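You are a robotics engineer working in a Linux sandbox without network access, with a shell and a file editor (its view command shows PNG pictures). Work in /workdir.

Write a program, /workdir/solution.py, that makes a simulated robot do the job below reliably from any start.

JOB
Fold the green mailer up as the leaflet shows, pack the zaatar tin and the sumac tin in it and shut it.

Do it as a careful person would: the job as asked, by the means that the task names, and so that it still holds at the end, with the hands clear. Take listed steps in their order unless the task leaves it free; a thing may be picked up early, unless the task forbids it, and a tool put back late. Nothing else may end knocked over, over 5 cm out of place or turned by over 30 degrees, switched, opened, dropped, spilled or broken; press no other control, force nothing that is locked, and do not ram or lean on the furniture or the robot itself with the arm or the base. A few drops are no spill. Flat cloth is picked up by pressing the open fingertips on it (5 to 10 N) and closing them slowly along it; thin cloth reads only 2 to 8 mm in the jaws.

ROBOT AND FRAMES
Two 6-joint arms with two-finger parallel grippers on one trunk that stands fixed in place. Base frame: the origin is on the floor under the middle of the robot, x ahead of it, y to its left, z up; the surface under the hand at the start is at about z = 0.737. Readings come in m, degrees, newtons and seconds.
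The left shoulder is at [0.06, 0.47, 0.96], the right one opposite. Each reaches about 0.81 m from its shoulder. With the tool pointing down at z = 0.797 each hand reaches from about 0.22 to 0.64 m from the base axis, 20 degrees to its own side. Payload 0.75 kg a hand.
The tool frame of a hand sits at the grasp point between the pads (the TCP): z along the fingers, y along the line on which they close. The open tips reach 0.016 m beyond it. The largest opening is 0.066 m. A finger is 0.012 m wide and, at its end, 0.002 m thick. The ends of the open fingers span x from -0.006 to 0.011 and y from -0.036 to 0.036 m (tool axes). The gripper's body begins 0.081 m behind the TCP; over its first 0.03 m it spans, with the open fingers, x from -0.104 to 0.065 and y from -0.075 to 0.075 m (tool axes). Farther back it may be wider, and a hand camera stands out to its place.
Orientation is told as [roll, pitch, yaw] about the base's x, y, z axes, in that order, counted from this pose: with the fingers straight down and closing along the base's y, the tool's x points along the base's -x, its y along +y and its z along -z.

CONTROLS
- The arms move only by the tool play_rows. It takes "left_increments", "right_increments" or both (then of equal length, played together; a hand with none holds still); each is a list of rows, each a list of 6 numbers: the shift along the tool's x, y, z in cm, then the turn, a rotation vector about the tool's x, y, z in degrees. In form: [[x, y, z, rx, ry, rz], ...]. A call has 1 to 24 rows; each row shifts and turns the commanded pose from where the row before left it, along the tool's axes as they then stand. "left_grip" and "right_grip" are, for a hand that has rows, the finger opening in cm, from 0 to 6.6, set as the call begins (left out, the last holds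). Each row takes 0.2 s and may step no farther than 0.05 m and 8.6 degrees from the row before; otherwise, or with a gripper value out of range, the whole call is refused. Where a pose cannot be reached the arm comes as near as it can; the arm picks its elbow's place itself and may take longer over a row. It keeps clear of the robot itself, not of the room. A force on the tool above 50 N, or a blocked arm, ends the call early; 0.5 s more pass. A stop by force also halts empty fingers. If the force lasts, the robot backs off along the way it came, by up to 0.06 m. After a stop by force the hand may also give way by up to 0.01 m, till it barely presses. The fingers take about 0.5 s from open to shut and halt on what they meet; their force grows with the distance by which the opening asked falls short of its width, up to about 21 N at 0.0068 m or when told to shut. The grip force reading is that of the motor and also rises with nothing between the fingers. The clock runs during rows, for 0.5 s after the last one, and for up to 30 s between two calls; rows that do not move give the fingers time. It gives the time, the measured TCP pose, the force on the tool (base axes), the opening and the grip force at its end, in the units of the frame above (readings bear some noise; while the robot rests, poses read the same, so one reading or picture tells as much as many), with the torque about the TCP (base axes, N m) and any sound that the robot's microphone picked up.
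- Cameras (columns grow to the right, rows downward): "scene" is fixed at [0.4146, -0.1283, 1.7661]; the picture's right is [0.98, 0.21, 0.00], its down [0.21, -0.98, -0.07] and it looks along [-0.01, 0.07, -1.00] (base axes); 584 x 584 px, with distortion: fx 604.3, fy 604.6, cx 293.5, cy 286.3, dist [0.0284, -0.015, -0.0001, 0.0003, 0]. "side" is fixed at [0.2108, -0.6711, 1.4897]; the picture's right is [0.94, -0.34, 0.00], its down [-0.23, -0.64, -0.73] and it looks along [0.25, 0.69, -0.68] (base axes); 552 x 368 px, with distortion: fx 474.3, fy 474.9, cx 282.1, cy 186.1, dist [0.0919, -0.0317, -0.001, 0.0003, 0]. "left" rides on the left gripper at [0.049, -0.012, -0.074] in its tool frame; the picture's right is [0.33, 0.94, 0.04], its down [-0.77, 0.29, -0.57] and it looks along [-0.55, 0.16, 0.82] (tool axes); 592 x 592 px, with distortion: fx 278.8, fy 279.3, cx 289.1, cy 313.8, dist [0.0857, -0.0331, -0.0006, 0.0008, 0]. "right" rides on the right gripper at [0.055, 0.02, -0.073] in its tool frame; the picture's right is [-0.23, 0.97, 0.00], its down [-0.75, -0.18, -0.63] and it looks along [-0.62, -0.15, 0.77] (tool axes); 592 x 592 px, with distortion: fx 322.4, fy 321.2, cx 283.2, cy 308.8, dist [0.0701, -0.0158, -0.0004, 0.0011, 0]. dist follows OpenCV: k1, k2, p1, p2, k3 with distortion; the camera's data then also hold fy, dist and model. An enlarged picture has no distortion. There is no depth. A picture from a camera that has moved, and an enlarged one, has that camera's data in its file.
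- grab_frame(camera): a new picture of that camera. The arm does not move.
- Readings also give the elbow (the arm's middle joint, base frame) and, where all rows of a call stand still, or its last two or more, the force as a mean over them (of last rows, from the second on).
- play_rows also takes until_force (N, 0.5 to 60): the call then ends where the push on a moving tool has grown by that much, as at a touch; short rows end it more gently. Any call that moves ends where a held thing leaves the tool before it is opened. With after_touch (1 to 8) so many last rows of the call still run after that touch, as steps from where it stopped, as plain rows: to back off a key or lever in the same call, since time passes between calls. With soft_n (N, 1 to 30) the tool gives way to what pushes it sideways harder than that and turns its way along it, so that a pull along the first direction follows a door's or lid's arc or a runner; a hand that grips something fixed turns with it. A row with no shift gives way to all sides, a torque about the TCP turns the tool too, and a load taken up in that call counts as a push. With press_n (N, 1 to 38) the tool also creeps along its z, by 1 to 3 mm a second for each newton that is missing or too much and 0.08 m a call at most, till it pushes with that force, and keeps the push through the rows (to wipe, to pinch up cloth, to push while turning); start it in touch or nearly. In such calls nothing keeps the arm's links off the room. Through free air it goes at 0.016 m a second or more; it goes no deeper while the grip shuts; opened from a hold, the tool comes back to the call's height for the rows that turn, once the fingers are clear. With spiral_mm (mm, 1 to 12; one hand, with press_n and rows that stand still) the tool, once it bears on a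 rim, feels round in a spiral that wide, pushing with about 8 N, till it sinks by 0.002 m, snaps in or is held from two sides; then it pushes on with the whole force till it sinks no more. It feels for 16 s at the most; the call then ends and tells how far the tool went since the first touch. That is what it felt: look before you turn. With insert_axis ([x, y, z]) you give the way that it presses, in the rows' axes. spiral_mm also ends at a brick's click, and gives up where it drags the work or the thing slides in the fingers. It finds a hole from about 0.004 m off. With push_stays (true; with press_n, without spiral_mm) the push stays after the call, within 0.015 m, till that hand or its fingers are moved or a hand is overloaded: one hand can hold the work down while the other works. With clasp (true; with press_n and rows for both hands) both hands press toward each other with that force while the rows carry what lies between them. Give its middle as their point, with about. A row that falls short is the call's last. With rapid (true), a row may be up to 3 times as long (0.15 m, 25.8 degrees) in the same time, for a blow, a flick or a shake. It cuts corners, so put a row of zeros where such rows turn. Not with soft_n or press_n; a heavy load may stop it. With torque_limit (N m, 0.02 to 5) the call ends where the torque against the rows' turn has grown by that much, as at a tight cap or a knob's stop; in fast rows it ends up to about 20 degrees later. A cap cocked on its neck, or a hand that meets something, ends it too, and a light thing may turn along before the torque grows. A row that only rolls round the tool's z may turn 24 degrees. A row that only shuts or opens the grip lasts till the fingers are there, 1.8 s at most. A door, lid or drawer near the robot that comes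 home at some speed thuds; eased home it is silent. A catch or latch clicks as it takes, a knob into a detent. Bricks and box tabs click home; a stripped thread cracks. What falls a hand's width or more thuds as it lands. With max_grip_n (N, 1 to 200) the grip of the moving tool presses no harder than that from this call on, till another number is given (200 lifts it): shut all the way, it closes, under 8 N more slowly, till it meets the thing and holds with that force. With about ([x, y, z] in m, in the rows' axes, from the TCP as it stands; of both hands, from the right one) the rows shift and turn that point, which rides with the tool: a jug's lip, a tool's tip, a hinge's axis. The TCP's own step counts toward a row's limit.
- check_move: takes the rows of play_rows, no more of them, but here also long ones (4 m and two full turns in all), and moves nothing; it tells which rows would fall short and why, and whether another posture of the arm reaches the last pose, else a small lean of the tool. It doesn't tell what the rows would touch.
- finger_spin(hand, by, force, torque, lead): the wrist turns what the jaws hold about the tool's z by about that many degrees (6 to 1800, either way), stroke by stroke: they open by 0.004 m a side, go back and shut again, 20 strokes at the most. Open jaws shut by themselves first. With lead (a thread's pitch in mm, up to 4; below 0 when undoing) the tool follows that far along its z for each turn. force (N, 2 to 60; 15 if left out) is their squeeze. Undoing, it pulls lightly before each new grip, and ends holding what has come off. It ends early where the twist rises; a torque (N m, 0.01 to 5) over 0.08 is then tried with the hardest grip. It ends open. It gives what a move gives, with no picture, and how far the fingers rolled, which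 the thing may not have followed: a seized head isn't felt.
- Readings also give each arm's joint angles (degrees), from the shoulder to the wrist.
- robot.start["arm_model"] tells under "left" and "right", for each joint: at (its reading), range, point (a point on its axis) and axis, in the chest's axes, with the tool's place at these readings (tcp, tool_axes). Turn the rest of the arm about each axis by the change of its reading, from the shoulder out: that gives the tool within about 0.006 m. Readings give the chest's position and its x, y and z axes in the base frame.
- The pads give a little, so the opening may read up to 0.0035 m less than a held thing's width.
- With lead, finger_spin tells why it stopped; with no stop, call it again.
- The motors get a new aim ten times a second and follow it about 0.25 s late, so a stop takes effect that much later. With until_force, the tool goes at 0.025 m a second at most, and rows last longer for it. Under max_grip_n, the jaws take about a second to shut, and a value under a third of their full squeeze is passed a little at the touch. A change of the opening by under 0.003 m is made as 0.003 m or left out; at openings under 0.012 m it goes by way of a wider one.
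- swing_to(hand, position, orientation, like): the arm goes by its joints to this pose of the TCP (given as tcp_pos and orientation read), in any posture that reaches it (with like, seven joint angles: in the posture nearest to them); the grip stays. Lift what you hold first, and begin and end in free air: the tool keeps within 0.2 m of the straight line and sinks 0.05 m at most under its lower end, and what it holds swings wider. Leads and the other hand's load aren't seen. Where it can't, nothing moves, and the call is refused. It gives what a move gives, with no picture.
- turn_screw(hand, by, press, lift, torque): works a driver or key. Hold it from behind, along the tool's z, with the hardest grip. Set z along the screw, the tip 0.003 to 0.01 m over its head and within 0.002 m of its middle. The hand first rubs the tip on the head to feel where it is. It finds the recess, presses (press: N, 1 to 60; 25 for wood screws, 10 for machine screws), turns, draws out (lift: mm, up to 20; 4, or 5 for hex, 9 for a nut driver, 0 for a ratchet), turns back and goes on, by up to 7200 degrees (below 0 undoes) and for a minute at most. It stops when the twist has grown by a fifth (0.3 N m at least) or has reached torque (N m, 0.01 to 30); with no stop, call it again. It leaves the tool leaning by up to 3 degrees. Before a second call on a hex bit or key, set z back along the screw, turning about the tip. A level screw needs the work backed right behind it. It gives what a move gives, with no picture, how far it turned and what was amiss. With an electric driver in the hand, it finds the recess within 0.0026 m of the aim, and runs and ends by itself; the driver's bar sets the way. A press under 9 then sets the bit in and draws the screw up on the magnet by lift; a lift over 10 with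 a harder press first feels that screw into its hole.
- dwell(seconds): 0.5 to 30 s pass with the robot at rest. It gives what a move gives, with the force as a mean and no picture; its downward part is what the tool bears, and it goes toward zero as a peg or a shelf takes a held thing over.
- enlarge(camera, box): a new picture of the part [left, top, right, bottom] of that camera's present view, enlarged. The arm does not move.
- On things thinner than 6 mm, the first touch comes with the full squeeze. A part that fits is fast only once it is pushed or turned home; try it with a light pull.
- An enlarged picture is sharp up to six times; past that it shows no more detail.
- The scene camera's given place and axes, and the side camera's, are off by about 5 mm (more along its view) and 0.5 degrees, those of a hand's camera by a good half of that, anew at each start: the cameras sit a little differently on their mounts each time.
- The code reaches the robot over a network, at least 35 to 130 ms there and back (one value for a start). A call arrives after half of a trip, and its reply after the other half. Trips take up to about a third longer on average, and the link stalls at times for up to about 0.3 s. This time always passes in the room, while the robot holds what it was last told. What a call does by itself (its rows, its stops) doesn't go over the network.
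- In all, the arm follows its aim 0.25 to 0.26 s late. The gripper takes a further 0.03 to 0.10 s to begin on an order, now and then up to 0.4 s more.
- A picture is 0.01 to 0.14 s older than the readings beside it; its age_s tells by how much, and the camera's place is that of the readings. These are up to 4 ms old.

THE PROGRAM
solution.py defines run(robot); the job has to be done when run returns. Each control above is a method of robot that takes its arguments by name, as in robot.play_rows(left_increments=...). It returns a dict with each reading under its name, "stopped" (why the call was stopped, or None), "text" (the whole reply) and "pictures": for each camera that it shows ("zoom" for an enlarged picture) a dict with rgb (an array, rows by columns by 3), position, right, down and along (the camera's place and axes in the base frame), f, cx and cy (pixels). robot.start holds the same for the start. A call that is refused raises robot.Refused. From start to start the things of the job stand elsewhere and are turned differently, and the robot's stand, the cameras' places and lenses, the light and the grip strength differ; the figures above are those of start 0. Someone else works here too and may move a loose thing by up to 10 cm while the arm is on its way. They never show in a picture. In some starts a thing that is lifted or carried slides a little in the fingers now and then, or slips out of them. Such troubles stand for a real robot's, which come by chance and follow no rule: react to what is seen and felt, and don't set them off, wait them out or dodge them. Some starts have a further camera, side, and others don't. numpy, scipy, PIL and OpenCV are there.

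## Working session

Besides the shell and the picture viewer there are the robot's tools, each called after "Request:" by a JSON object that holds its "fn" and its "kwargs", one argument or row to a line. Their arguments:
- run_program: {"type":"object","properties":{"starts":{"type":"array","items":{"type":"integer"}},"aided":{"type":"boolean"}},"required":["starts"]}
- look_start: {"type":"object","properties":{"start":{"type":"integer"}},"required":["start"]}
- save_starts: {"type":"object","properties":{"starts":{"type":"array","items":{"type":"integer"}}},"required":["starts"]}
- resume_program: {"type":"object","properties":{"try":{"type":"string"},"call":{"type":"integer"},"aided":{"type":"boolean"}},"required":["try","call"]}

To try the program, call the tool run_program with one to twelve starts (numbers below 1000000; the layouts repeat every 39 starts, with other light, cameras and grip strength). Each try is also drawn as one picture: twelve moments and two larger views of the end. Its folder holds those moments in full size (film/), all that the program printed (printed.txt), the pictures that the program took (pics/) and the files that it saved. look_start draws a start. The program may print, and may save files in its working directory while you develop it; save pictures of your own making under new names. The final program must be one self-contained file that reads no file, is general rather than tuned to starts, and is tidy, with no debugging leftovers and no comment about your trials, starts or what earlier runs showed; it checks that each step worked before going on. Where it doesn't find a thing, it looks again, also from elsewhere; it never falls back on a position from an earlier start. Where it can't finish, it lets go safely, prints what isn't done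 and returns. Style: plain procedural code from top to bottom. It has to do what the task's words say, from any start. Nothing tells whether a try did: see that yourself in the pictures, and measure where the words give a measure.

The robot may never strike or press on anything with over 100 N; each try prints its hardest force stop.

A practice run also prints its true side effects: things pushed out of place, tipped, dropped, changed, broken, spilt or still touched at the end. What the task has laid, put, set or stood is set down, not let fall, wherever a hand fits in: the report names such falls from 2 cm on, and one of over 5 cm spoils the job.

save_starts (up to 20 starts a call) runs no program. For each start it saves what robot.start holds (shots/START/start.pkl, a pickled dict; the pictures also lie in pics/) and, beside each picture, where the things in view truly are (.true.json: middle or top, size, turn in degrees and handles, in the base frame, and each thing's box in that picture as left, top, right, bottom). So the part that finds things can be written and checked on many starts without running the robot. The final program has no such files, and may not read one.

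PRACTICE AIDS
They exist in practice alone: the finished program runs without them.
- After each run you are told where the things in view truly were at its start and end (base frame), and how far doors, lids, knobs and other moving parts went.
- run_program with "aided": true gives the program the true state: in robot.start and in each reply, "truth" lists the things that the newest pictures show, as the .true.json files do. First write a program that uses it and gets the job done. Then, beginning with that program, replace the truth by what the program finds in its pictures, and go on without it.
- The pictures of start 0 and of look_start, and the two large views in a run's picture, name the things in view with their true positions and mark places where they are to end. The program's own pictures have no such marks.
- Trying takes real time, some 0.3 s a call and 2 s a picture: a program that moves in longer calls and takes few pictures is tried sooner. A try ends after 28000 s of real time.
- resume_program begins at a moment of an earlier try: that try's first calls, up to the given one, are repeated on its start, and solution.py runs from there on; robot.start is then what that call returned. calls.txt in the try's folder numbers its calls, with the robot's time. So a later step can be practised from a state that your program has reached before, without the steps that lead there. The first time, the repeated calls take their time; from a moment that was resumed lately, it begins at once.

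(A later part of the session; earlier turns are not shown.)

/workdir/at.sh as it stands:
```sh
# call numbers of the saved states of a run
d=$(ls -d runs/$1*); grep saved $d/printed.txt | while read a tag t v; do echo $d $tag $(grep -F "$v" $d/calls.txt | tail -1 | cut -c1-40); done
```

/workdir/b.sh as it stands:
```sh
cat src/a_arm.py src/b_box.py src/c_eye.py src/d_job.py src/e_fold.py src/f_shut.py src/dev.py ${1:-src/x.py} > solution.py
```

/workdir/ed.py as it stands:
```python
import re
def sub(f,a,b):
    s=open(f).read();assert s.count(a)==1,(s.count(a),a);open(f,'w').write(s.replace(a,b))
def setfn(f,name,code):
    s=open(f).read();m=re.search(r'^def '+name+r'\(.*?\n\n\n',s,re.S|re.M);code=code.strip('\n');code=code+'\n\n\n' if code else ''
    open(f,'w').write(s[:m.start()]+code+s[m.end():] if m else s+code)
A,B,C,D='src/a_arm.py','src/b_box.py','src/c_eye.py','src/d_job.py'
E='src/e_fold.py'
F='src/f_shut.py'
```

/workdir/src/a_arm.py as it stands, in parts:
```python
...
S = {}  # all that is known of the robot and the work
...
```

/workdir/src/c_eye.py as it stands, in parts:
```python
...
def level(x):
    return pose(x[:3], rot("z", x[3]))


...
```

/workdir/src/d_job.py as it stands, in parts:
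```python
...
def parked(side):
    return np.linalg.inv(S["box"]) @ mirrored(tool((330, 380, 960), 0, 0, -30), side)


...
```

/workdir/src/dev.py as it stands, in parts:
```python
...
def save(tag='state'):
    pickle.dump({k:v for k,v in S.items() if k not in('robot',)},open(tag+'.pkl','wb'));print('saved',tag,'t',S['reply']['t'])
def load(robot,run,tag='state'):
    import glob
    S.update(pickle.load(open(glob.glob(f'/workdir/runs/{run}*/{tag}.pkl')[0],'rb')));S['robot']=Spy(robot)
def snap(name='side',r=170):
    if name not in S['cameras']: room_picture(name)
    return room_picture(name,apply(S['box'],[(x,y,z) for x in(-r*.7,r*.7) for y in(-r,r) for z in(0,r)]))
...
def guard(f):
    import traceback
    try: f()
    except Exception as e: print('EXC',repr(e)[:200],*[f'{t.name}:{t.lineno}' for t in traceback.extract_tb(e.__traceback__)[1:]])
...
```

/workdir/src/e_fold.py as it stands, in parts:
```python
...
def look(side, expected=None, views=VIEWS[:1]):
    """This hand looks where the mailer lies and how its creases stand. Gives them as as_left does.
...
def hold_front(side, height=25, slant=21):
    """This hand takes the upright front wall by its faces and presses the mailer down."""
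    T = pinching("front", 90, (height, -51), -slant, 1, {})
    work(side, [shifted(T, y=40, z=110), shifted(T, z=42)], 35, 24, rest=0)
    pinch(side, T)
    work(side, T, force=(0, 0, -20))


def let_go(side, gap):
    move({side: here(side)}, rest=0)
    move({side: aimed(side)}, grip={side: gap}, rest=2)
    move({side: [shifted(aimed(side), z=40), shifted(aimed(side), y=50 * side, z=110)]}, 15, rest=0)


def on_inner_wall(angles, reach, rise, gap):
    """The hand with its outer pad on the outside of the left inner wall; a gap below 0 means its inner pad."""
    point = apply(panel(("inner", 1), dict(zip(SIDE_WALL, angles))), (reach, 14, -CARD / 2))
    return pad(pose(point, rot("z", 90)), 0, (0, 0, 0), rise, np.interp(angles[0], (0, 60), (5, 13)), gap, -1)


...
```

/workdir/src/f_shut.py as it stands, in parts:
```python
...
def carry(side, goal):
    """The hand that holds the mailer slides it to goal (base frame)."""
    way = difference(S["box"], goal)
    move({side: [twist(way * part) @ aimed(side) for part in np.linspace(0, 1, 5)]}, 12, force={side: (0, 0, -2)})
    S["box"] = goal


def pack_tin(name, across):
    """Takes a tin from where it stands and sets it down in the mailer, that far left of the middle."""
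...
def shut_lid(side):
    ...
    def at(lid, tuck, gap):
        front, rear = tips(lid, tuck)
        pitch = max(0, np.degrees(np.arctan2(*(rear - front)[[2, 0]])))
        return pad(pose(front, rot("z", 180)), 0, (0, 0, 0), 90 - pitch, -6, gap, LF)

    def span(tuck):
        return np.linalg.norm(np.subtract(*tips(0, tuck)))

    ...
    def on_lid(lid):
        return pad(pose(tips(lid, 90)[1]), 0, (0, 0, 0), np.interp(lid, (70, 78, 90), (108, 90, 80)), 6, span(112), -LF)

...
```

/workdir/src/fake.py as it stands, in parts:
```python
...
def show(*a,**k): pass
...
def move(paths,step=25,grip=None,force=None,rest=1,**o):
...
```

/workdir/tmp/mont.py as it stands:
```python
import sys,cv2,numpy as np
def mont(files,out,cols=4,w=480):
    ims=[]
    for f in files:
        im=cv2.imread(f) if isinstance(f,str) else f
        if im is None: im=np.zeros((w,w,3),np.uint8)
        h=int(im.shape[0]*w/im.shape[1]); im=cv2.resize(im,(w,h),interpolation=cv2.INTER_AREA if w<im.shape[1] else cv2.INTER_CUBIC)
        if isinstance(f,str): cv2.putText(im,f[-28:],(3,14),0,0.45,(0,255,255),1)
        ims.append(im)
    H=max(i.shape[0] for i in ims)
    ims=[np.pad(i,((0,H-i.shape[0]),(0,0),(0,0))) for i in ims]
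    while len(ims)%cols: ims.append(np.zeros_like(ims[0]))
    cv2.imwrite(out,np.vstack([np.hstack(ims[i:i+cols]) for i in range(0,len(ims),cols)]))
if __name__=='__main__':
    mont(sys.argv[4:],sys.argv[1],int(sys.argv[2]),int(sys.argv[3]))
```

```bash
cd /workdir && cat src/c_eye.py; cat src/dry.py src/fake.py tmp/t7.py
```

```text
# ---------------------------------------------------------------- seeing

def stated_pose(picture):
    U, _, V = np.linalg.svd(np.c_[picture["right"], picture["down"], picture["along"]])
    return pose(np.array(picture["position"]) * 1000, U @ V)


def project(picture, points, camera=None):
    """Pixels of points in the base frame."""
    camera = picture["pose"] if camera is None else camera
    seen = (np.asarray(points) - camera[:3, 3]) @ camera[:3, :3]
    return seen[..., :2] / np.maximum(seen[..., 2:], 1) * picture["f"] + (picture["cx"], picture["cy"])


def prepared(picture, camera):
    """The picture with its camera's pose, smoothed and freed of distortion."""
    f, cx, cy = picture["f"], picture["cx"], picture["cy"]
    lens, ideal = (np.array([[f, 0, cx], [0, fy, cy], [0, 0, 1]]) for fy in (picture.get("fy", f), f))
    maps = cv2.initUndistortRectifyMap(lens, np.array(picture.get("dist", [0.0] * 5)), None, ideal,
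                                       picture["rgb"].shape[1::-1], cv2.CV_32F)
    smooth = cv2.GaussianBlur(picture["rgb"].astype(np.float32), (0, 0), 0.7)
    return dict(picture, pose=camera, smooth=cv2.remap(smooth, *maps, cv2.INTER_LINEAR, borderValue=[np.nan] * 3))


def hand_picture(side):
    picture = S["robot"].grab_frame(camera=HAND[side])["pictures"][HAND[side]]
    picture.update(side=side, bracket=np.linalg.inv(read_pose(side)) @ stated_pose(picture))
    picture = prepared(picture, forward(side, joints(side)) @ picture["bracket"] @ twist(S["mount"][side]))
    picture["card"], picture["free"] = card_evidence(picture)
    return picture


def room_picture(name="scene", around=None):
    """A picture of a fixed camera, enlarged to the points around (base frame) if these are given."""
    if around is None:
        picture = S["cameras"][name] = S["robot"].grab_frame(camera=name)["pictures"][name]
    else:
        whole = S["cameras"][name]
        pixels = np.clip(project(whole, around, stated_pose(whole)), 0, whole["rgb"].shape[1::-1])
        box = [int(v) for v in (*pixels.min(0), *pixels.max(0))]
        picture = S["robot"].enlarge(camera=name, box=box)["pictures"]["zoom"]
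    return prepared(picture, S["mount"].get(name, pose()) @ stated_pose(picture))


def colours(picture, pixels):
    """The colours at these pixels; NaN outside the picture."""
    where = [pixels[..., 1], pixels[..., 0]]
    return np.stack([map_coordinates(picture["smooth"][..., i], where, order=1, cval=np.nan) for i in range(3)], -1)


def greenness(rgb):
    return (rgb[..., 1] - rgb[..., 0]) / (rgb[..., 1] + rgb[..., 0] + 20)


def top_view(picture, height, xs, ys):
    """The picture laid on a level plane: rows follow xs, columns ys (base frame)."""
    x, y = np.meshgrid(xs, ys, indexing="ij")
    return colours(picture, project(picture, np.stack([x, y, np.full(x.shape, height)], -1)))


def corners(name, angles):
    outline = np.array(PANELS[name][3])
    return apply(panel(name, angles), np.c_[outline, np.zeros(len(outline))])


def rim_points(name, spacing=4):
    """Points along a panel's edges and the edges' directions there, in the panel's frame."""
    outline = np.array([(x, y, 0) for x, y in PANELS[name][3]])
    points, directions = [], []
    for a, b in zip(outline, np.roll(outline, -1, 0)):
        count = int(np.linalg.norm(b - a) / spacing)
        points += [a + (b - a) * (i + 0.5) / count for i in range(count)]
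        directions += [(b - a) / np.linalg.norm(b - a)] * count
    return np.array(points), np.array(directions)


def match_outline(picture, camera, box, angles, radius):
    """Seeks the mailer's outline within radius pixels of where the model has it.

    Gives the model's points (mailer's frame), the pixels found for them and the outline's normals there.
    """
    mask = np.zeros(picture["rgb"].shape[:2], np.uint8)
    points, normals = [], []
    for name in PANELS:
        rim, directions = rim_points(name)
        T = panel(name, angles)
        faces = [apply(T, rim + (0, 0, z)) for z in (-CARD / 2, CARD / 2)]
        low, high = (project(picture, apply(box, face), camera) for face in faces)
        middle, ahead, inward = (project(picture, apply(box @ T, rim + d), camera)
                                 for d in (0, directions, np.cross((0, 0, 1), directions)))
        normal = (ahead - middle)[:, ::-1] * (1, -1)
        normal *= (np.sign(((middle - inward) * normal).sum(1)) / (np.linalg.norm(normal, axis=1) + 1e-9))[:, None]
        points.append(np.where(((high - low) * normal).sum(1)[:, None] > 0, faces[1], faces[0]))
        normals.append(normal)
        cv2.fillPoly(mask, [np.clip(middle, -3000, 3000).round().astype(np.int32)], 1)
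    points, normals = np.vstack(points), np.vstack(normals)
    pixels = project(picture, apply(box, points), camera)
    free = sum(map_coordinates(mask, (pixels + normals * d).T[::-1], order=0, cval=1) for d in (2, 5, 9)) == 0
    points, normals, pixels = points[free], normals[free], pixels[free]

    steps = np.arange(-radius - 5, radius + 5.1, 0.5)
    rgb = colours(picture, pixels[:, None] + normals[:, None] * steps[:, None])
    red, green = rgb[..., 0], greenness(rgb)
    plausible = (green[:, :-20] > 0.07) & (green[:, 16:-4] < green[:, :-20] - 0.06) & (green[:, 16:-4] < 0.06)
    rise = np.nan_to_num(np.where(plausible, red[:, 12:-8] - red[:, 8:-12], 0))
    near_peak = abs(np.arange(rise.shape[1]) - rise.argmax(1)[:, None]) <= 4
    weight = np.maximum(rise - 0.5 * rise.max(1)[:, None], 0) * near_peak
    found = pixels + normals * (weight @ steps[10:-10] / (weight.sum(1) + 1e-9))[:, None]
    good = rise.max(1) > 6
    return points[good], found[good], normals[good]


def fit_camera(picture, box, radii):
    """The camera's pose that fits the flat blank, the information matrix of that fit and its good points."""
    camera = picture["pose"]
    for radius in radii:
        points, found, normals = match_outline(picture, camera, box, {}, radius)
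        points = apply(box, points)

        def misses(x):
            return np.r_[((project(picture, points, camera @ twist(x)) - found) * normals).sum(1), x * radius / 100]

        fit = least_squares(misses, np.zeros(6), loss="cauchy", f_scale=max(0.5, radius / 5), max_nfev=15)
        camera = camera @ twist(fit.x)
    return camera, fit.jac.T @ fit.jac, (abs(fit.fun) < 1).sum()


def level(x):
    return pose(x[:3], rot("z", x[3]))


def fit_box(pictures, box, angles, radii=(16, 8, 4, 3)):
    """The mailer's place on the table that fits these pictures, and the number of good points."""
    for radius in radii:
        matches = [(picture, *match_outline(picture, picture["pose"], box, angles, radius)) for picture in pictures]

        def misses(x):
            T = box @ level((x[0], x[1], 0, x[2]))
            return np.concatenate([((project(picture, apply(T, points)) - found) * normals).sum(1)
                                   for picture, points, found, normals in matches] + [x / 5])

        fit = least_squares(misses, np.zeros(3), loss="cauchy", f_scale=max(0.7, radius / 5))
        box = box @ level((fit.x[0], fit.x[1], 0, fit.x[2]))
    return box, (abs(fit.fun) < 1.5).sum()


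def seek_blank(picture, height):
    """The best match of the flat blank's shape among the green in a picture, and its score (1 is perfect)."""
    cell, half = 5, 64
    xs, ys = np.arange(-200, 950, cell), np.arange(-900, 700, cell)
    green = np.nan_to_num(np.clip((greenness(top_view(picture, height, xs, ys)) - 0.08) / 0.05, -1, 1))
    best = (-1, None)
    for turn in range(-90, 91, 3):
        shape = np.zeros((2 * half + 1,) * 2, np.float32)
        for name in PANELS:
            outline = (corners(name, {}) @ rot("z", turn).T)[:, 1::-1] / cell + half
            cv2.fillPoly(shape, [outline.round().astype(np.int32)], 1)
        template = 2 * shape - cv2.dilate(shape, np.ones((11, 11)))
        _, score, _, (j, i) = cv2.minMaxLoc(cv2.matchTemplate(green.astype(np.float32), template, cv2.TM_CCORR))
        if score / abs(template).sum() > best[0]:
            best = (score / abs(template).sum(), level((xs[i + half], ys[j + half], height, turn)))
    return fit_box([picture], best[1], {}, (8, 4, 3))[0], best[0]


def solve_calibration(views):
    """Finds the joints' offsets, the hand cameras' seats and the blank's place from views of the blank."""
    box = S["box"]

    def camera(view, offsets, mount):
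        return forward(view["side"], view["joints"] + offsets) @ view["bracket"] @ twist(mount)

    for view in views:
        plain = camera(view, 0, np.zeros(6))
        slack = np.array([difference(plain, camera(view, d, np.zeros(6))) for d in np.eye(6) * 0.08])
        view["whiten"] = np.linalg.inv(np.linalg.cholesky(slack.T @ slack + 2 * np.linalg.inv(view["information"])))

    def misses(x):
        placed, own = box @ level(x[24:]), {1: x[:12], -1: x[12:24]}
        return np.concatenate([view["whiten"] @ difference(placed @ view["seen"], camera(view, *own[view["side"]].reshape(2, 6)))
                               for view in views] + [x / ([1, 1, 1, 2, 2, 3, 3, 3, 3, 0.4, 0.4, 0.4] * 2 + [30] * 4)])

    fit = least_squares(misses, np.zeros(28), loss="soft_l1", f_scale=2)
    for side, own in ((1, fit.x[:12]), (-1, fit.x[12:24])):
        S["offsets"][side], S["mount"][side] = own.reshape(2, 6)
        S["aim"][side] = forward(side, joints(side))
    S["box"] = box @ level(fit.x[24:])
    return np.median(abs(fit.fun))


def ring_middle(picture, near):
    """The middle of a label's white ring close to near (base frame), or None if there is no such ring."""
    xs, ys = (near[i] + np.arange(-40, 40.1, 0.5) for i in (0, 1))
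    pale = np.nan_to_num(np.log(top_view(picture, near[2], xs, ys).min(2) + 30), nan=4.5)
    slope = np.gradient(cv2.GaussianBlur(pale, (0, 0), 1))
    slope = (slope / (np.hypot(*slope) + 0.03)).astype(np.float32)
    spokes, best = np.mgrid[-60:61, -60:61].astype(np.float32) / 2, (0.3, None)
    for radius in np.arange(17, 27, 0.5):
        ring = abs(np.hypot(*spokes) - radius) < 0.5
        fit = sum(cv2.matchTemplate(slope[k], spokes[k] * ring, cv2.TM_CCORR) for k in (0, 1))
        _, peak, _, (j, i) = cv2.minMaxLoc(fit / ring.sum() / radius)
        if peak > best[0]:
            best = (peak, np.array([xs[i + 60], ys[j + 60], near[2]]))
    return best[1]


def seek_tin(picture, name, near, reach):
    """The middle of a tin's top within reach of near (base frame), or None if it does not show."""
    cell = 2
    xs, ys = (near[i] + np.arange(-reach - 44, reach + 45, cell) for i in (0, 1))
    rgb = top_view(picture, near[2], xs, ys)
    tint = -greenness(rgb) if name == "sumac" else np.minimum(greenness(rgb), greenness(rgb[..., ::-1]) - 0.08)
    tint = np.nan_to_num(tint).astype(np.float32)
    x, y = np.mgrid[-22:23, -22:23] * cell
    out, quarter = np.hypot(x, y), (x > 0) + 2 * (y > 0)

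    def means(region):
        return [cv2.filter2D(tint, -1, (region & (quarter == i)) / (region & (quarter == i)).sum()) for i in range(4)]

    score = np.min(means((out > 9) & (out < 22)), 0) - np.sort(means((out > 34) & (out < 44)), 0)[2]
    for _ in range(4):
        _, peak, _, (j, i) = cv2.minMaxLoc(score)
        middle = ring_middle(picture, (xs[i], ys[j], near[2])) if peak > (0.12 if name == "sumac" else 0.04) else None
        if middle is not None:
            return middle
        cv2.circle(score, (j, i), 15, 0, -1)
    return None


def seek_board(picture, covered):
    """The board that lies under these points (base frame): its pose, half its length and width, and a score."""
    span = np.arange(-165, 166)
    grid = np.stack(np.meshgrid(span, span[70:-70], 0, indexing="ij"), -1)[:, :, 0]
    best = (None, None, -1)
    for turn in np.arange(-90, 90, 1.5):
        frame = level((*np.mean(covered, 0), turn))
        margins = apply(np.linalg.inv(frame), covered).max(0) + 12
        rgb = colours(picture, project(picture, apply(frame, grid)))
        rgb = np.where((greenness(rgb) < 0.06)[..., None], np.log(rgb + 20), np.nan)
        sides = []
        for axis, band, sizes in ((0, rgb[:, 65:-65], (185, 240)), (1, rgb[95:-95], (95, 126))):
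            change = np.clip(np.nan_to_num(np.gradient(band, axis=axis)), -0.03, 0.03)
            edge = np.linalg.norm(change.mean(1 - axis), axis=1) / 0.052
            at = np.arange(len(edge)) - len(edge) // 2
            size = at - at[:, None]
            allowed = (size > sizes[0]) & (size < sizes[1]) & (at > margins[axis]) & (at[:, None] < -margins[axis])
            _, sharp, _, (j, i) = cv2.minMaxLoc(np.outer(edge, edge) * allowed)
            sides.append(((at[i] + at[j]) / 2, size[i, j] / 2, sharp))
        middle, half, sharp = np.transpose(sides)
        if sharp.prod() ** 0.25 > best[2]:
            best = (frame @ pose((*middle, 0)), half, sharp.prod() ** 0.25)
    return best


def hands_mask(picture):
    """Marks where the fingers and the other hand may hide things."""
    mask = np.zeros(picture["rgb"].shape[:2], np.uint8)
    for side in HAND:
        gap = opening(side) / 2
        # Each part tapers from one section (x from, x to, y from, y to, z) to another.
        parts = [((-8, 8, g * (gap - 2), g * (gap + 4), 2), (-28, 26, g * (gap - 2), g * (gap + 24), -66)) for g in HAND]
        if side != picture["side"]:
            parts += [((-28, 26, -gap - 24, gap + 24, -60), (-38, 34, -78, 78, -88)),
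                      ((-38, 34, -78, 78, -84), (-38, 34, -78, 78, -116)),
                      ((-70, 68, -34, 34, -76), (-115, 40, -34, 34, -105)),
                      ((-115, 68, -34, 34, -100), (-115, 40, -34, 34, -155)),
                      ((-40, 40, -40, 40, -110), (-40, 40, -40, 40, -250))]
        for part in parts:
            points = [(x, y, cut[4]) for cut in np.linspace(*part, 12) for x in cut[:2] for y in cut[2:4]]
            points = apply(S["box"] @ here(side), points)
            points = points[apply(np.linalg.inv(picture["pose"]), points)[:, 2] > 8]
            if len(points):
                cv2.fillConvexPoly(mask, cv2.convexHull(project(picture, points).round().astype(np.int32)), 1)
    return mask


def card_evidence(picture):
    """How much of each pixel shows the green face of the card, and where that can be told."""
    green = greenness(picture["smooth"])
    green, free = np.nan_to_num(green), (hands_mask(picture) == 0) & np.isfinite(green)
    card, rest = np.median(np.r_[green[free & (green > 0.11)], 0.2]), np.median(np.r_[green[free & (green < 0.08)], 0])
    return np.clip(0.5 + (green - 0.5 * card - 0.3 * rest) / (0.6 * card), 0, 1).astype(np.float32), free


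def card_model():
    """Points along the cut edges, with their panels and directions, and a raster of each panel."""
    frames, rasters = panels({}), np.zeros((len(PANELS), 256, 256), np.uint8)
    for raster, name in zip(rasters, PANELS):
        cv2.fillPoly(raster, [np.round(np.add(PANELS[name][3], 128)).astype(np.int32)], 1)
    rims = []
    for i, name in enumerate(PANELS):
        for point, direction in zip(*rim_points(name, 2)):
            joined = [other for other in PANELS if name in (other, PANELS[other][0])]
            if all(abs(apply(np.linalg.inv(frames[other]) @ frames[name], point)[0]) > 0.5 for other in joined):
                rims.append((i, (*point, 1), direction))
    return *map(np.array, zip(*rims)), rasters


def drawn(picture, box, angles):
    """The green that the mailer, placed and folded so, would show in a picture: its faces, but not its cut edges."""
    owner, points, directions, rasters = S["model"]
    frames = box @ np.array([*panels(angles).values()][1:])
    covered = np.zeros(picture["rgb"].shape[:2], np.uint8)
    for T, (*_, outline) in zip(frames, PANELS.values()):
        pixels = project(picture, apply(T, [(x, y, z) for x, y in outline for z in (-1.2, 1.2)]))
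        cv2.fillConvexPoly(covered, cv2.convexHull((np.clip(pixels, -3000, 3000) * 16).astype(np.int32)), 1, shift=4)

    points = (frames[owner] @ points[..., None])[:, :3, 0]
    outward = np.cross((frames[owner, :3, :3] @ directions[..., None])[..., 0], frames[owner, :3, 2])
    eye = picture["pose"][:3, 3]
    depth = np.maximum((points - eye) @ picture["pose"][:3, 2], 60)
    area = 2 * CARD * ((eye - points) * outward).sum(1) * picture["f"] ** 2 / depth**3
    points, area = (points + outward * 0.5)[area > 0], area[area > 0]
    local = (np.vstack([eye, points]) - frames[:, None, :3, 3]) @ frames[:, :3, :3]
    part = local[:, :1, 2] / (local[:, :1, 2] - local[:, 1:, 2] + 1e-9)
    hit = np.clip(local[:, :1] + (local[:, 1:] - local[:, :1]) * part[..., None] + 128.5, 0, 255).astype(int)
    hidden = (rasters[np.arange(len(frames))[:, None], hit[..., 1], hit[..., 0]] & (part > 0) & (part < 0.985)).any(0)
    pixels, green = project(picture, points).round().astype(int), covered.astype(np.float32)
    shown = ~hidden & ((pixels >= 0) & (pixels < green.shape[::-1])).all(1)
    np.subtract.at(green, (pixels[shown, 1], pixels[shown, 0]), area[shown])
    return green


def fit_mailer(pictures, loose):
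    """Fits the mailer's place and all its creases to the pictures; the loose creases may stand anywhere."""
    names = list(PANELS)[1:]
    known = np.array([S["angles"].get(name, 0) for name in names])
    # The unknowns: the creases' changes, the mailer's shift and turn, and a small shift of each camera.
    slack = [0.1 if name in S["locked"] else 25 if name in loose and name[0] != "top" else 2 for name in names]
    slack = np.r_[slack, 4, 4, 2, [0.7] * 2 * len(pictures)]
    unit = dict(zip(names, np.eye(len(slack))))

    def state(x):
        return S["box"] @ level(np.insert(x[len(names):], 2, 0)), dict(zip(names, known + x[:len(names)]))

    def misses(x, blur=2):
        (box, angles), parts = state(x), [x / slack]
        for picture, slip in zip(pictures, x[len(names) + 3:].reshape(-1, 2)):
            miss = (drawn(picture, shifted(box, *picture["pose"][:3, :2] @ slip), angles) - picture["card"]) * picture["free"]
            for _ in range(blur):
                miss = cv2.pyrDown(miss) * 2
            parts.append(miss.ravel() / 2)
        return np.concatenate(parts)

    def best(candidates, blur=2):
        return min(candidates, key=lambda x: (misses(x, blur) ** 2).sum())

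    def refined(x, blur):
        slopes = np.array([misses(x + d, blur) - misses(x - d, blur) for d in np.eye(len(x))]) / 2
        step = np.linalg.solve(slopes @ slopes.T, slopes @ misses(x, blur))
        return best([x - part * step for part in (0, 0.5, 1, 2, 4)], blur)

    x = np.zeros(len(slack))
    for blurs in ((3, 3), (3, 2, 2, 2)):
        for name in loose:
            turns, bends = np.arange(0, 112, 3), [0]
            if name[0] == "outer":
                turns, bends = turns[:32:2], [unit["inner", name[1]] * a for a in range(-60, 61, 12)]
            x = best([x] + [x + unit[name] * (a - state(x)[1][name]) + bend for a in turns for bend in bends])
        for blur in blurs:
            x = refined(x, blur)
    S["box"], S["angles"] = state(x)
    return (misses(x) ** 2).sum()


# offline tools: exec(open('src/dry.py').read())
import sys,warnings;warnings.simplefilter('ignore');sys.path.insert(0,'tmp')
for f in 'a_arm b_box c_eye d_job dev'.split(): exec(open(f'src/{f}.py').read())
from scipy.spatial import cKDTree
from mont import mont
def hexa(lo,hi): return np.array([(x,y,z) for z,(x0,x1,y0,y1) in(lo,hi) for x,y in((x0,y0),(x1,y0),(x1,y1),(x0,y1))],float)
def blk(x0,x1,y0,y1,z0,z1): return hexa((z0,(x0,x1,y0,y1)),(z1,(x0,x1,y0,y1)))
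FACES=[(0,1,2,3),(4,5,6,7),(0,1,5,4),(1,2,6,5),(2,3,7,6),(3,0,4,7)]
def parts(gap):
    h=gap/2;P={}
    for n,s in(('f+',1),('f-',-1)):
        P['t'+n]=hexa((0,(-6,6,s*h,s*(h+2))),(-20,(-12,12,s*h,s*(h+8))))
        P[n]=hexa((-20,(-12,12,s*h,s*(h+8))),(-58,(-24,22,s*h,s*(h+19))));P['b'+n]=blk(-24,22,s*h,s*(h+19),-58,-86)
    P['rail']=blk(-35,30,-75,75,-86,-112);P['cam']=blk(36,66,-32,32,-76,-104);P['d405']=blk(-107,-62,-25,25,-100,-150);P['wrist']=blk(-32,28,-30,30,-112,-230)
    return P
_c={}
def cloud(gap):
    gap=round(gap)
    if gap not in _c:
        pts=[];lab=[]
        for n,v in parts(gap).items():
            for f in FACES:
                a,b,c,d=v[list(f)];sp=4 if 'f' in n else 9;k=[int(np.linalg.norm(e)/sp)+2 for e in(c-d,d-a)]
                q=[(a*(1-s)+b*s)*(1-t)+(d*(1-s)+c*s)*t for s in np.linspace(0,1,k[0]) for t in np.linspace(0,1,k[1])];pts+=q;lab+=[n]*len(q)
        _c[gap]=np.array(pts),np.array(lab)
    return _c[gap]
def pdist(name,ang,P):
    Q=apply(np.linalg.inv(panel(name,ang)),P);o=cv2.convexHull(np.array(PANELS[name][3],'f'))[:,0].astype(float);e=np.roll(o,-1,0)-o
    d=Q[:,None,:2]-o;t=np.clip((d*e).sum(2)/(e*e).sum(1),0,1);dd=np.linalg.norm(d-t[...,None]*e,axis=2).min(1)
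    cr=e[:,0]*d[...,1]-e[:,1]*d[...,0];ins=(cr>=0).all(1)|(cr<=0).all(1)
    return np.hypot(np.where(ins,0,dd),Q[:,2])-1.5
def clear(H,gaps,ang,lim=12,skip=()):
    """H {side:pose in box frame} -> {(side,part,thing):dist}"""
    R={};PP={}
    for g,T in H.items():
        c,lab=cloud(gaps[g]);P=PP[g]=apply(T,c);Bp=apply(S['box'],P)
        D={n:pdist(n,ang,P) for n in PANELS if n not in skip and corners(n,ang)[:,2].max()>4}
        D['table']=np.where(np.char.startswith(lab,'t'),99,P[:,2]-1.5)
        D['plat']=np.hypot(np.maximum(Bp[:,0]-185,0),np.maximum(Bp[:,2]-835,0))
        if len(PP)==2: D['hand']=cKDTree(PP[-g]).query(P)[0]-10
        for n,d in D.items():
            i=d.argmin()
            if d[i]<lim: R['.LR'[g]+':'+short(n)]=(round(d[i]),str(lab[i]))
    return R
def draw(H,gaps,ang,az=-150,el=25,size=400,k=.9):
    V=rot('ZY',[az,-el]);im=np.full((size,size,3),235,'u1');zb=np.full((size,size),-1e9);Q=[]
    for n in PANELS: Q.append((corners(n,ang),(90,170,70)))
    for g,T in H.items():
        for v in parts(gaps[g]).values(): Q+=[(apply(T,v)[list(f)],(200,110,90) if g>0 else (90,100,210)) for f in FACES]
    Y,X=np.mgrid[:size,:size]
    for P,c in Q:
        p=(P-(0,0,70))@V;xy=np.c_[p[:,1]*k+size/2,size/2-p[:,2]*k];m=np.zeros((size,size),'u1');q=[xy.round().astype('i')];cv2.fillPoly(m,q,1);cv2.polylines(m,q,1,2)
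        a=np.linalg.lstsq(np.c_[xy,np.ones(len(p))],p[:,0],rcond=None)[0];z=np.clip(a[0]*X+a[1]*Y+a[2],p[:,0].min(),p[:,0].max());s=(m>0)&(z>zb)
        zb[s]=z[s];im[s]=np.array(c)*(.6+.4/np.sqrt(1+(a[0]**2+a[1]**2)*k*k));im[s&(m==2)]=20
    return im
def qs(g,T): return inverse(g,S['box']@T).round().astype(int).tolist(),in_reach(g,S['box']@T)
S['box']=level((380,0,742,0))
exec(open('src/dry.py').read())
for f in ('e_fold','f_shut'): exec(open(f'src/{f}.py').read())
import inspect
S.update(aim={},gaps={1:66,-1:66},angles={},skip=(),log=[],lim=8)
for g in HAND: S['aim'][g]=S['box']@parked(g)
here=aimed
def show(*a,**k): pass
def opening(g): return max(S['gaps'][g],3)
def move(paths,step=25,grip=None,force=None,rest=1,**o):
    paths={g:S['box']@np.reshape(p,(-1,4,4)) for g,p in paths.items()};S['gaps'].update(grip or {});W={}
    for i in range(max(map(len,paths.values()))):
        ways={g:difference(S['aim'][g],paths[g][i]) for g in paths};A=dict(S['aim'])
        n=1+int(max(max(np.linalg.norm(w[:3])/15,np.linalg.norm(w[3:])/10) for w in ways.values()))
        for k in range(1,n+1):
            for g in paths:
                S['aim'][g]=between(g,A[g],paths[g][i],k/n);q=inverse(g,S['aim'][g])
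                if not in_reach(g,S['aim'][g]) or q[1]>66 or q[4]<14: W['.LR'[g]+('near' if in_reach(g,S['aim'][g]) else 'REACH')]=(0,q.round().astype(int).tolist(),i)
            for key,v in clear({g:aimed(g) for g in HAND},S['gaps'],S['angles'],30,S['skip']).items():
                if (key[0] in ['.LR'[g] for g in paths] or 'hand' in key) and v[0]<(30 if key[2:] in('hand','plat') else S['lim']) and v[0]<W.get(key,(99,))[0]: W[key]=v+(i,)
    S['log'].append(({g:aimed(g) for g in HAND},dict(S['gaps']),dict(S['angles'])))
    fr=[f for f in inspect.stack()[1:] if f.function not in('work','<module>')]
    if W and str(W)!=S.get('lw'): print(len(S['log'])-1,fr[0].function if fr else '',*[f'{k}={v}'.replace(' ','').replace("'",'') for k,v in W.items()])
    S['lw']=str(W)
def touch_down(poses,n): move(poses);return poses
def pics(idx,az=-150,el=25,out='tmp/m.png'):
    ims=[draw(*S['log'][i],az,el,320,.75) for i in idx];ims+=[ims[0]*0]*(-len(ims)%4 if len(ims)>4 else 0)
    cv2.imwrite(out,np.vstack([np.hstack(ims[i:i+4]) for i in range(0,len(ims),4)]))
exec(open('src/fake.py').read())
def zshow(*a):pass
S['box']=level((375,0,742,0))
S['angles']={**{n:90 for n in PANELS if n!='bottom'},'lid':0,'tuck':0,('wing',1):0,('wing',-1):0}
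def home():
    for g in HAND: S['aim'][g]=S['box']@mirrored(VIEWS[0],g)
def qr(g,n0): q=np.array([inverse(g,S['box']@l[0][g]) for l in S['log'][n0:]]);print('   q',q.min(0).round(),q.max(0).round())

HOLD=tool((-6,35,30),24,175,180)
S['skip']=['tuck']
for flip in(1,-1):
    home();print('tuck',flip);n=len(S['log']);hold_down(-1,HOLD,25,20);bend_tuck(1,150,72,flip);qr(1,n)
S['skip']=[('wing',1)];S['angles'].update({'tuck':75,('wing',-1):95})
home();print('wing');n=len(S['log']);hold_down(-1,HOLD,25,20);sweep_wing(1,170);qr(1,n);k=len(S['log'])
S['skip']=['lid','tuck',('wing',1),('wing',-1)]
for LF in (1,-1):
    home();print('lid',LF);n=len(S['log']);shut_lid(1);qr(1,n)
pics([8,19,k-4,k-2,k+1,k+3,k+7,k+11],-130)
```

```bash
cd /workdir && ls runs/062_start8 runs/062_start8/film
```

```text
runs/062_start8:
box.pkl
calls.txt
d.pkl
film
film.png
look22.pkl
look23.pkl
look24.pkl
look25.pkl
look26.pkl
look27.pkl
look28.pkl
look29.pkl
look30.pkl
look31.pkl
pics
printed.txt
r2.pkl
solution.py

runs/062_start8/film:
00_558s.png
01_588s.png
02_588s.png
03_620s.png
04_653s.png
05_653s.png
06_688s.png
07_688s.png
08_725s.png
09_765s.png
10_765s.png
11_776s.png
```

View /workdir/runs/062_start8/film/11_776s.png

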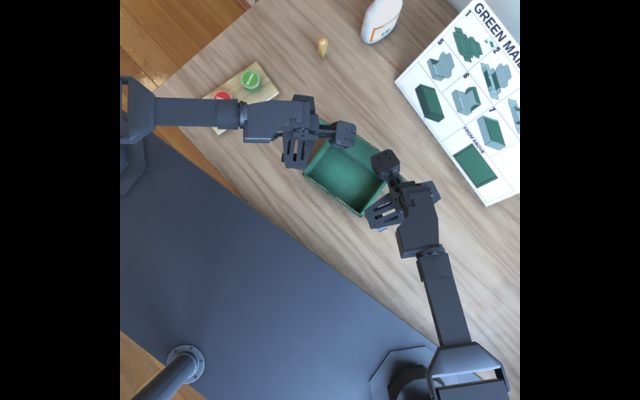

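```bash
cd /workdir && cat > tmp/e.py <<'EOF'
from ed import *
s=open(F).read().replace('gap, LF)','gap, -1)').replace('span(112), -LF)','span(112), 1)');open(F,'w').write(s)
EOF
PYTHONPATH=. python tmp/e.py; cp src/x.py tmp/x62.py
cat > src/x.py <<'EOF'
def job():
    S['verbose']=1
    hold_front(-1,30,21);show('held',[-1]);carry(-1,level((375,0,S['box'][2,3],0)));show('carried',[-1]);let_go(-1,24)
    look(-1);move({-1:parked(-1)},45);look(1);save('c')
    pack_tin('zaatar',-37);snap();pack_tin('sumac',35);snap();look(1);save('t')
def run(robot):
    load(robot,'062','box');guard(job)
EOF
sh b.sh
```

```text
(no output)
```

Request:
{"fn": "resume_program", "kwargs": {
  "try": "062_start8",
  "call": 720,
  "aided": true
}}

```text
start 8: the program ran to its end; ended at 873 s after 91 calls; force stops 0; side effects: tin board was pushed out of place; picture: runs/063_start8/film.png
truly, at the start (base frame, m): green mailer middle [0.246, -0.161, 0.747], turned -105.0 degrees; zaatar tin middle [0.456, 0.115, 0.771], turned 176.0 degrees; green mailer inside top [0.25, -0.162, 0.749], turned -105.0 degrees; sumac tin middle [0.376, 0.161, 0.771], turned 93.0 degrees; green mailer right lid wing middle [0.386, -0.305, 0.747], turned to 0.0 degrees (shut 90.0, open 0.0); narrow beech board middle [0.403, 0.137, 0.751], turned -122.0 degrees; green mailer lid middle [0.411, -0.206, 0.747], turned to -0.0 degrees (shut 90.0, open 0.0); green mailer tuck flap middle [0.49, -0.227, 0.747], turned to -0.0 degrees (shut 90.0, open 0.0); green mailer right back ear middle [0.298, -0.296, 0.747], turned to 0.0 degrees (shut 90.0, open 0.0); green mailer back wall middle [0.33, -0.184, 0.747], turned to -0.0 degrees (shut 90.0, open 0.0); green mailer left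 inner wall middle [0.293, 0.014, 0.747], turned to 0.0 degrees (shut 90.0, open 0.0); green mailer left wall top middle [0.285, -0.015, 0.747], turned to 0.0 degrees (shut 90.0, open 0.0); green mailer left lid wing middle [0.439, -0.108, 0.747], turned to 0.0 degrees (shut 90.0, open 0.0); green mailer left outer wall middle [0.277, -0.045, 0.747], turned to -0.0 degrees (shut 90.0, open 0.0); green mailer right outer wall middle [0.214, -0.278, 0.747], turned to -0.0 degrees (shut 90.0, open 0.0); green mailer right wall top middle [0.206, -0.308, 0.747], turned to 0.0 degrees (shut 90.0, open 0.0)
truly, at the end (base frame, m): green mailer middle [0.371, -0.006, 0.747], turned -89.0 degrees; zaatar tin middle [0.38, -0.043, 0.764], turned 152.0 degrees; green mailer inside top [0.375, -0.006, 0.749], turned -89.0 degrees; sumac tin middle [0.38, 0.031, 0.764], turned 47.0 degrees; green mailer left lid wing middle [0.427, 0.098, 0.861], turned to -0.0 degrees (shut 90.0, open 0.0); green mailer left wall top middle [0.368, 0.084, 0.803], turned to 88.2 degrees (shut 90.0, open 0.0); green mailer left outer wall middle [0.368, 0.088, 0.775], turned to 89.5 degrees (shut 90.0, open 0.0); green mailer left inner wall middle [0.368, 0.081, 0.776], turned to 91.0 degrees (shut 90.0, open 0.0); green mailer left front ear middle [0.335, 0.083, 0.774], turned to 89.5 degrees (shut 90.0, open 0.0); green mailer tuck flap middle [0.43, -0.004, 0.941], turned to -0.0 degrees (shut 90.0, open 0.0); green mailer lid middle [0.43, -0.004, 0.86], turned to 0.1 degrees (shut 90.0, open 0.0); green mailer front wall middle [0.312, -0.007, 0.775], turned to 90.0 degrees (shut 90.0, open 0.0); green mailer back wall middle [0.43, -0.004, 0.775], turned to 89.8 degrees (shut 90.0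, open 0.0); green mailer right wall top middle [0.373, -0.096, 0.803], turned to 88.0 degrees (shut 90.0, open 0.0); green mailer right lid wing middle [0.432, -0.106, 0.861], turned to 1.3 degrees (shut 90.0, open 0.0); narrow beech board middle [0.389, 0.329, 0.751], turned -108.0 degrees
truly, parts that move: green mailer right lid wing turns from 90 (shut) to 0 (open) degrees: 0 at the start, 0 to 1.3 on the way, 1.3 at the end; green mailer lid turns from 90 (shut) to 0 (open) degrees: -0 at the start, -0 to 0.2 on the way, 0.1 at the end; green mailer tuck flap turns from 90 (shut) to 0 (open) degrees: -0 at the start, -0 to -0 on the way, -0 at the end; green mailer right back ear turns from 90 (shut) to 0 (open) degrees: 0 at the start, 0 to 90.2 on the way, 89.5 at the end; green mailer back wall turns from 90 (shut) to 0 (open) degrees: -0 at the start, -0 to 90.9 on the way, 89.8 at the end; green mailer left inner wall turns from 90 (shut) to 0 (open) degrees: 0 at the start, -0.1 to 110.3 on the way, 91 at the end; green mailer left wall top turns from 90 (shut) to 0 (open) degrees: 0 at the start, -0.3 to 99.1 on the way, 88.2 at the end; green mailer left lid wing turns from 90 (shut) to 0 (open) degrees: 0 at the start, 0 to 0 on the way, -0 at the end
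('pinch', 1.9) Re[-1,2,2]F[1,3,3] box[-2,-4,2,0,0] topL=88
held Re[-1,2,2]F[1,3,21] 
carried Re[2,0,2]F[-4,-7,7] box[1,-6,2,0,0]
L32 tuck=5/-0 459
L33 tuck=6/-0 wingL=4/-0 wingR=5/1 ERR[-1.9  3.3 -0.1]t0 [2, -3, 1] 880
saved c t 805.8
at Le[-1,1,3]F[1,-1,2] box[-3,0,1,-1,0]
('grip', 51.7) Le[1,1,2]F[-6,3,3] 
('over', 51.7) Le[-2,1,0]F[-7,13,1] 
('down', 51.7) Le[-1,1,0]F[-3,9,7] box[-4,-1,1,-1,0]
at Le[-1,1,1]F[1,0,3] box[-7,-7,1,1,0]
('grip', 51.5) Le[-1,1,1]F[-5,3,2] 
('over', 51.5) Le[-2,1,1]F[-4,8,2] 
('down', 51.5) Le[-1,1,0]F[-3,6,6] 
L34 tuck=5/-0 wingL=4/-0 ERR[-1.3  3.  -0.6]t0 [-5, -1, 2] 1522
saved t t 873.1
```

```bash
cd /workdir && sh at.sh 063; ls runs/063_start8/pics | grep png; python tmp/mont.py tmp/m.png 3 420 $(ls runs/063_start8/pics/*zoom*.png) $(ls runs/063_start8/pics/*left*.png | tail -1)
```

```text
runs/063_start8 c 747 805.8 s play_rows
runs/063_start8 t 810 873.1 s play_rows
799_right.png
805_left.png
808_left.png
811_left.png
834_zoom.png
839_left.png
842_left.png
866_zoom.png
869_left.png
```

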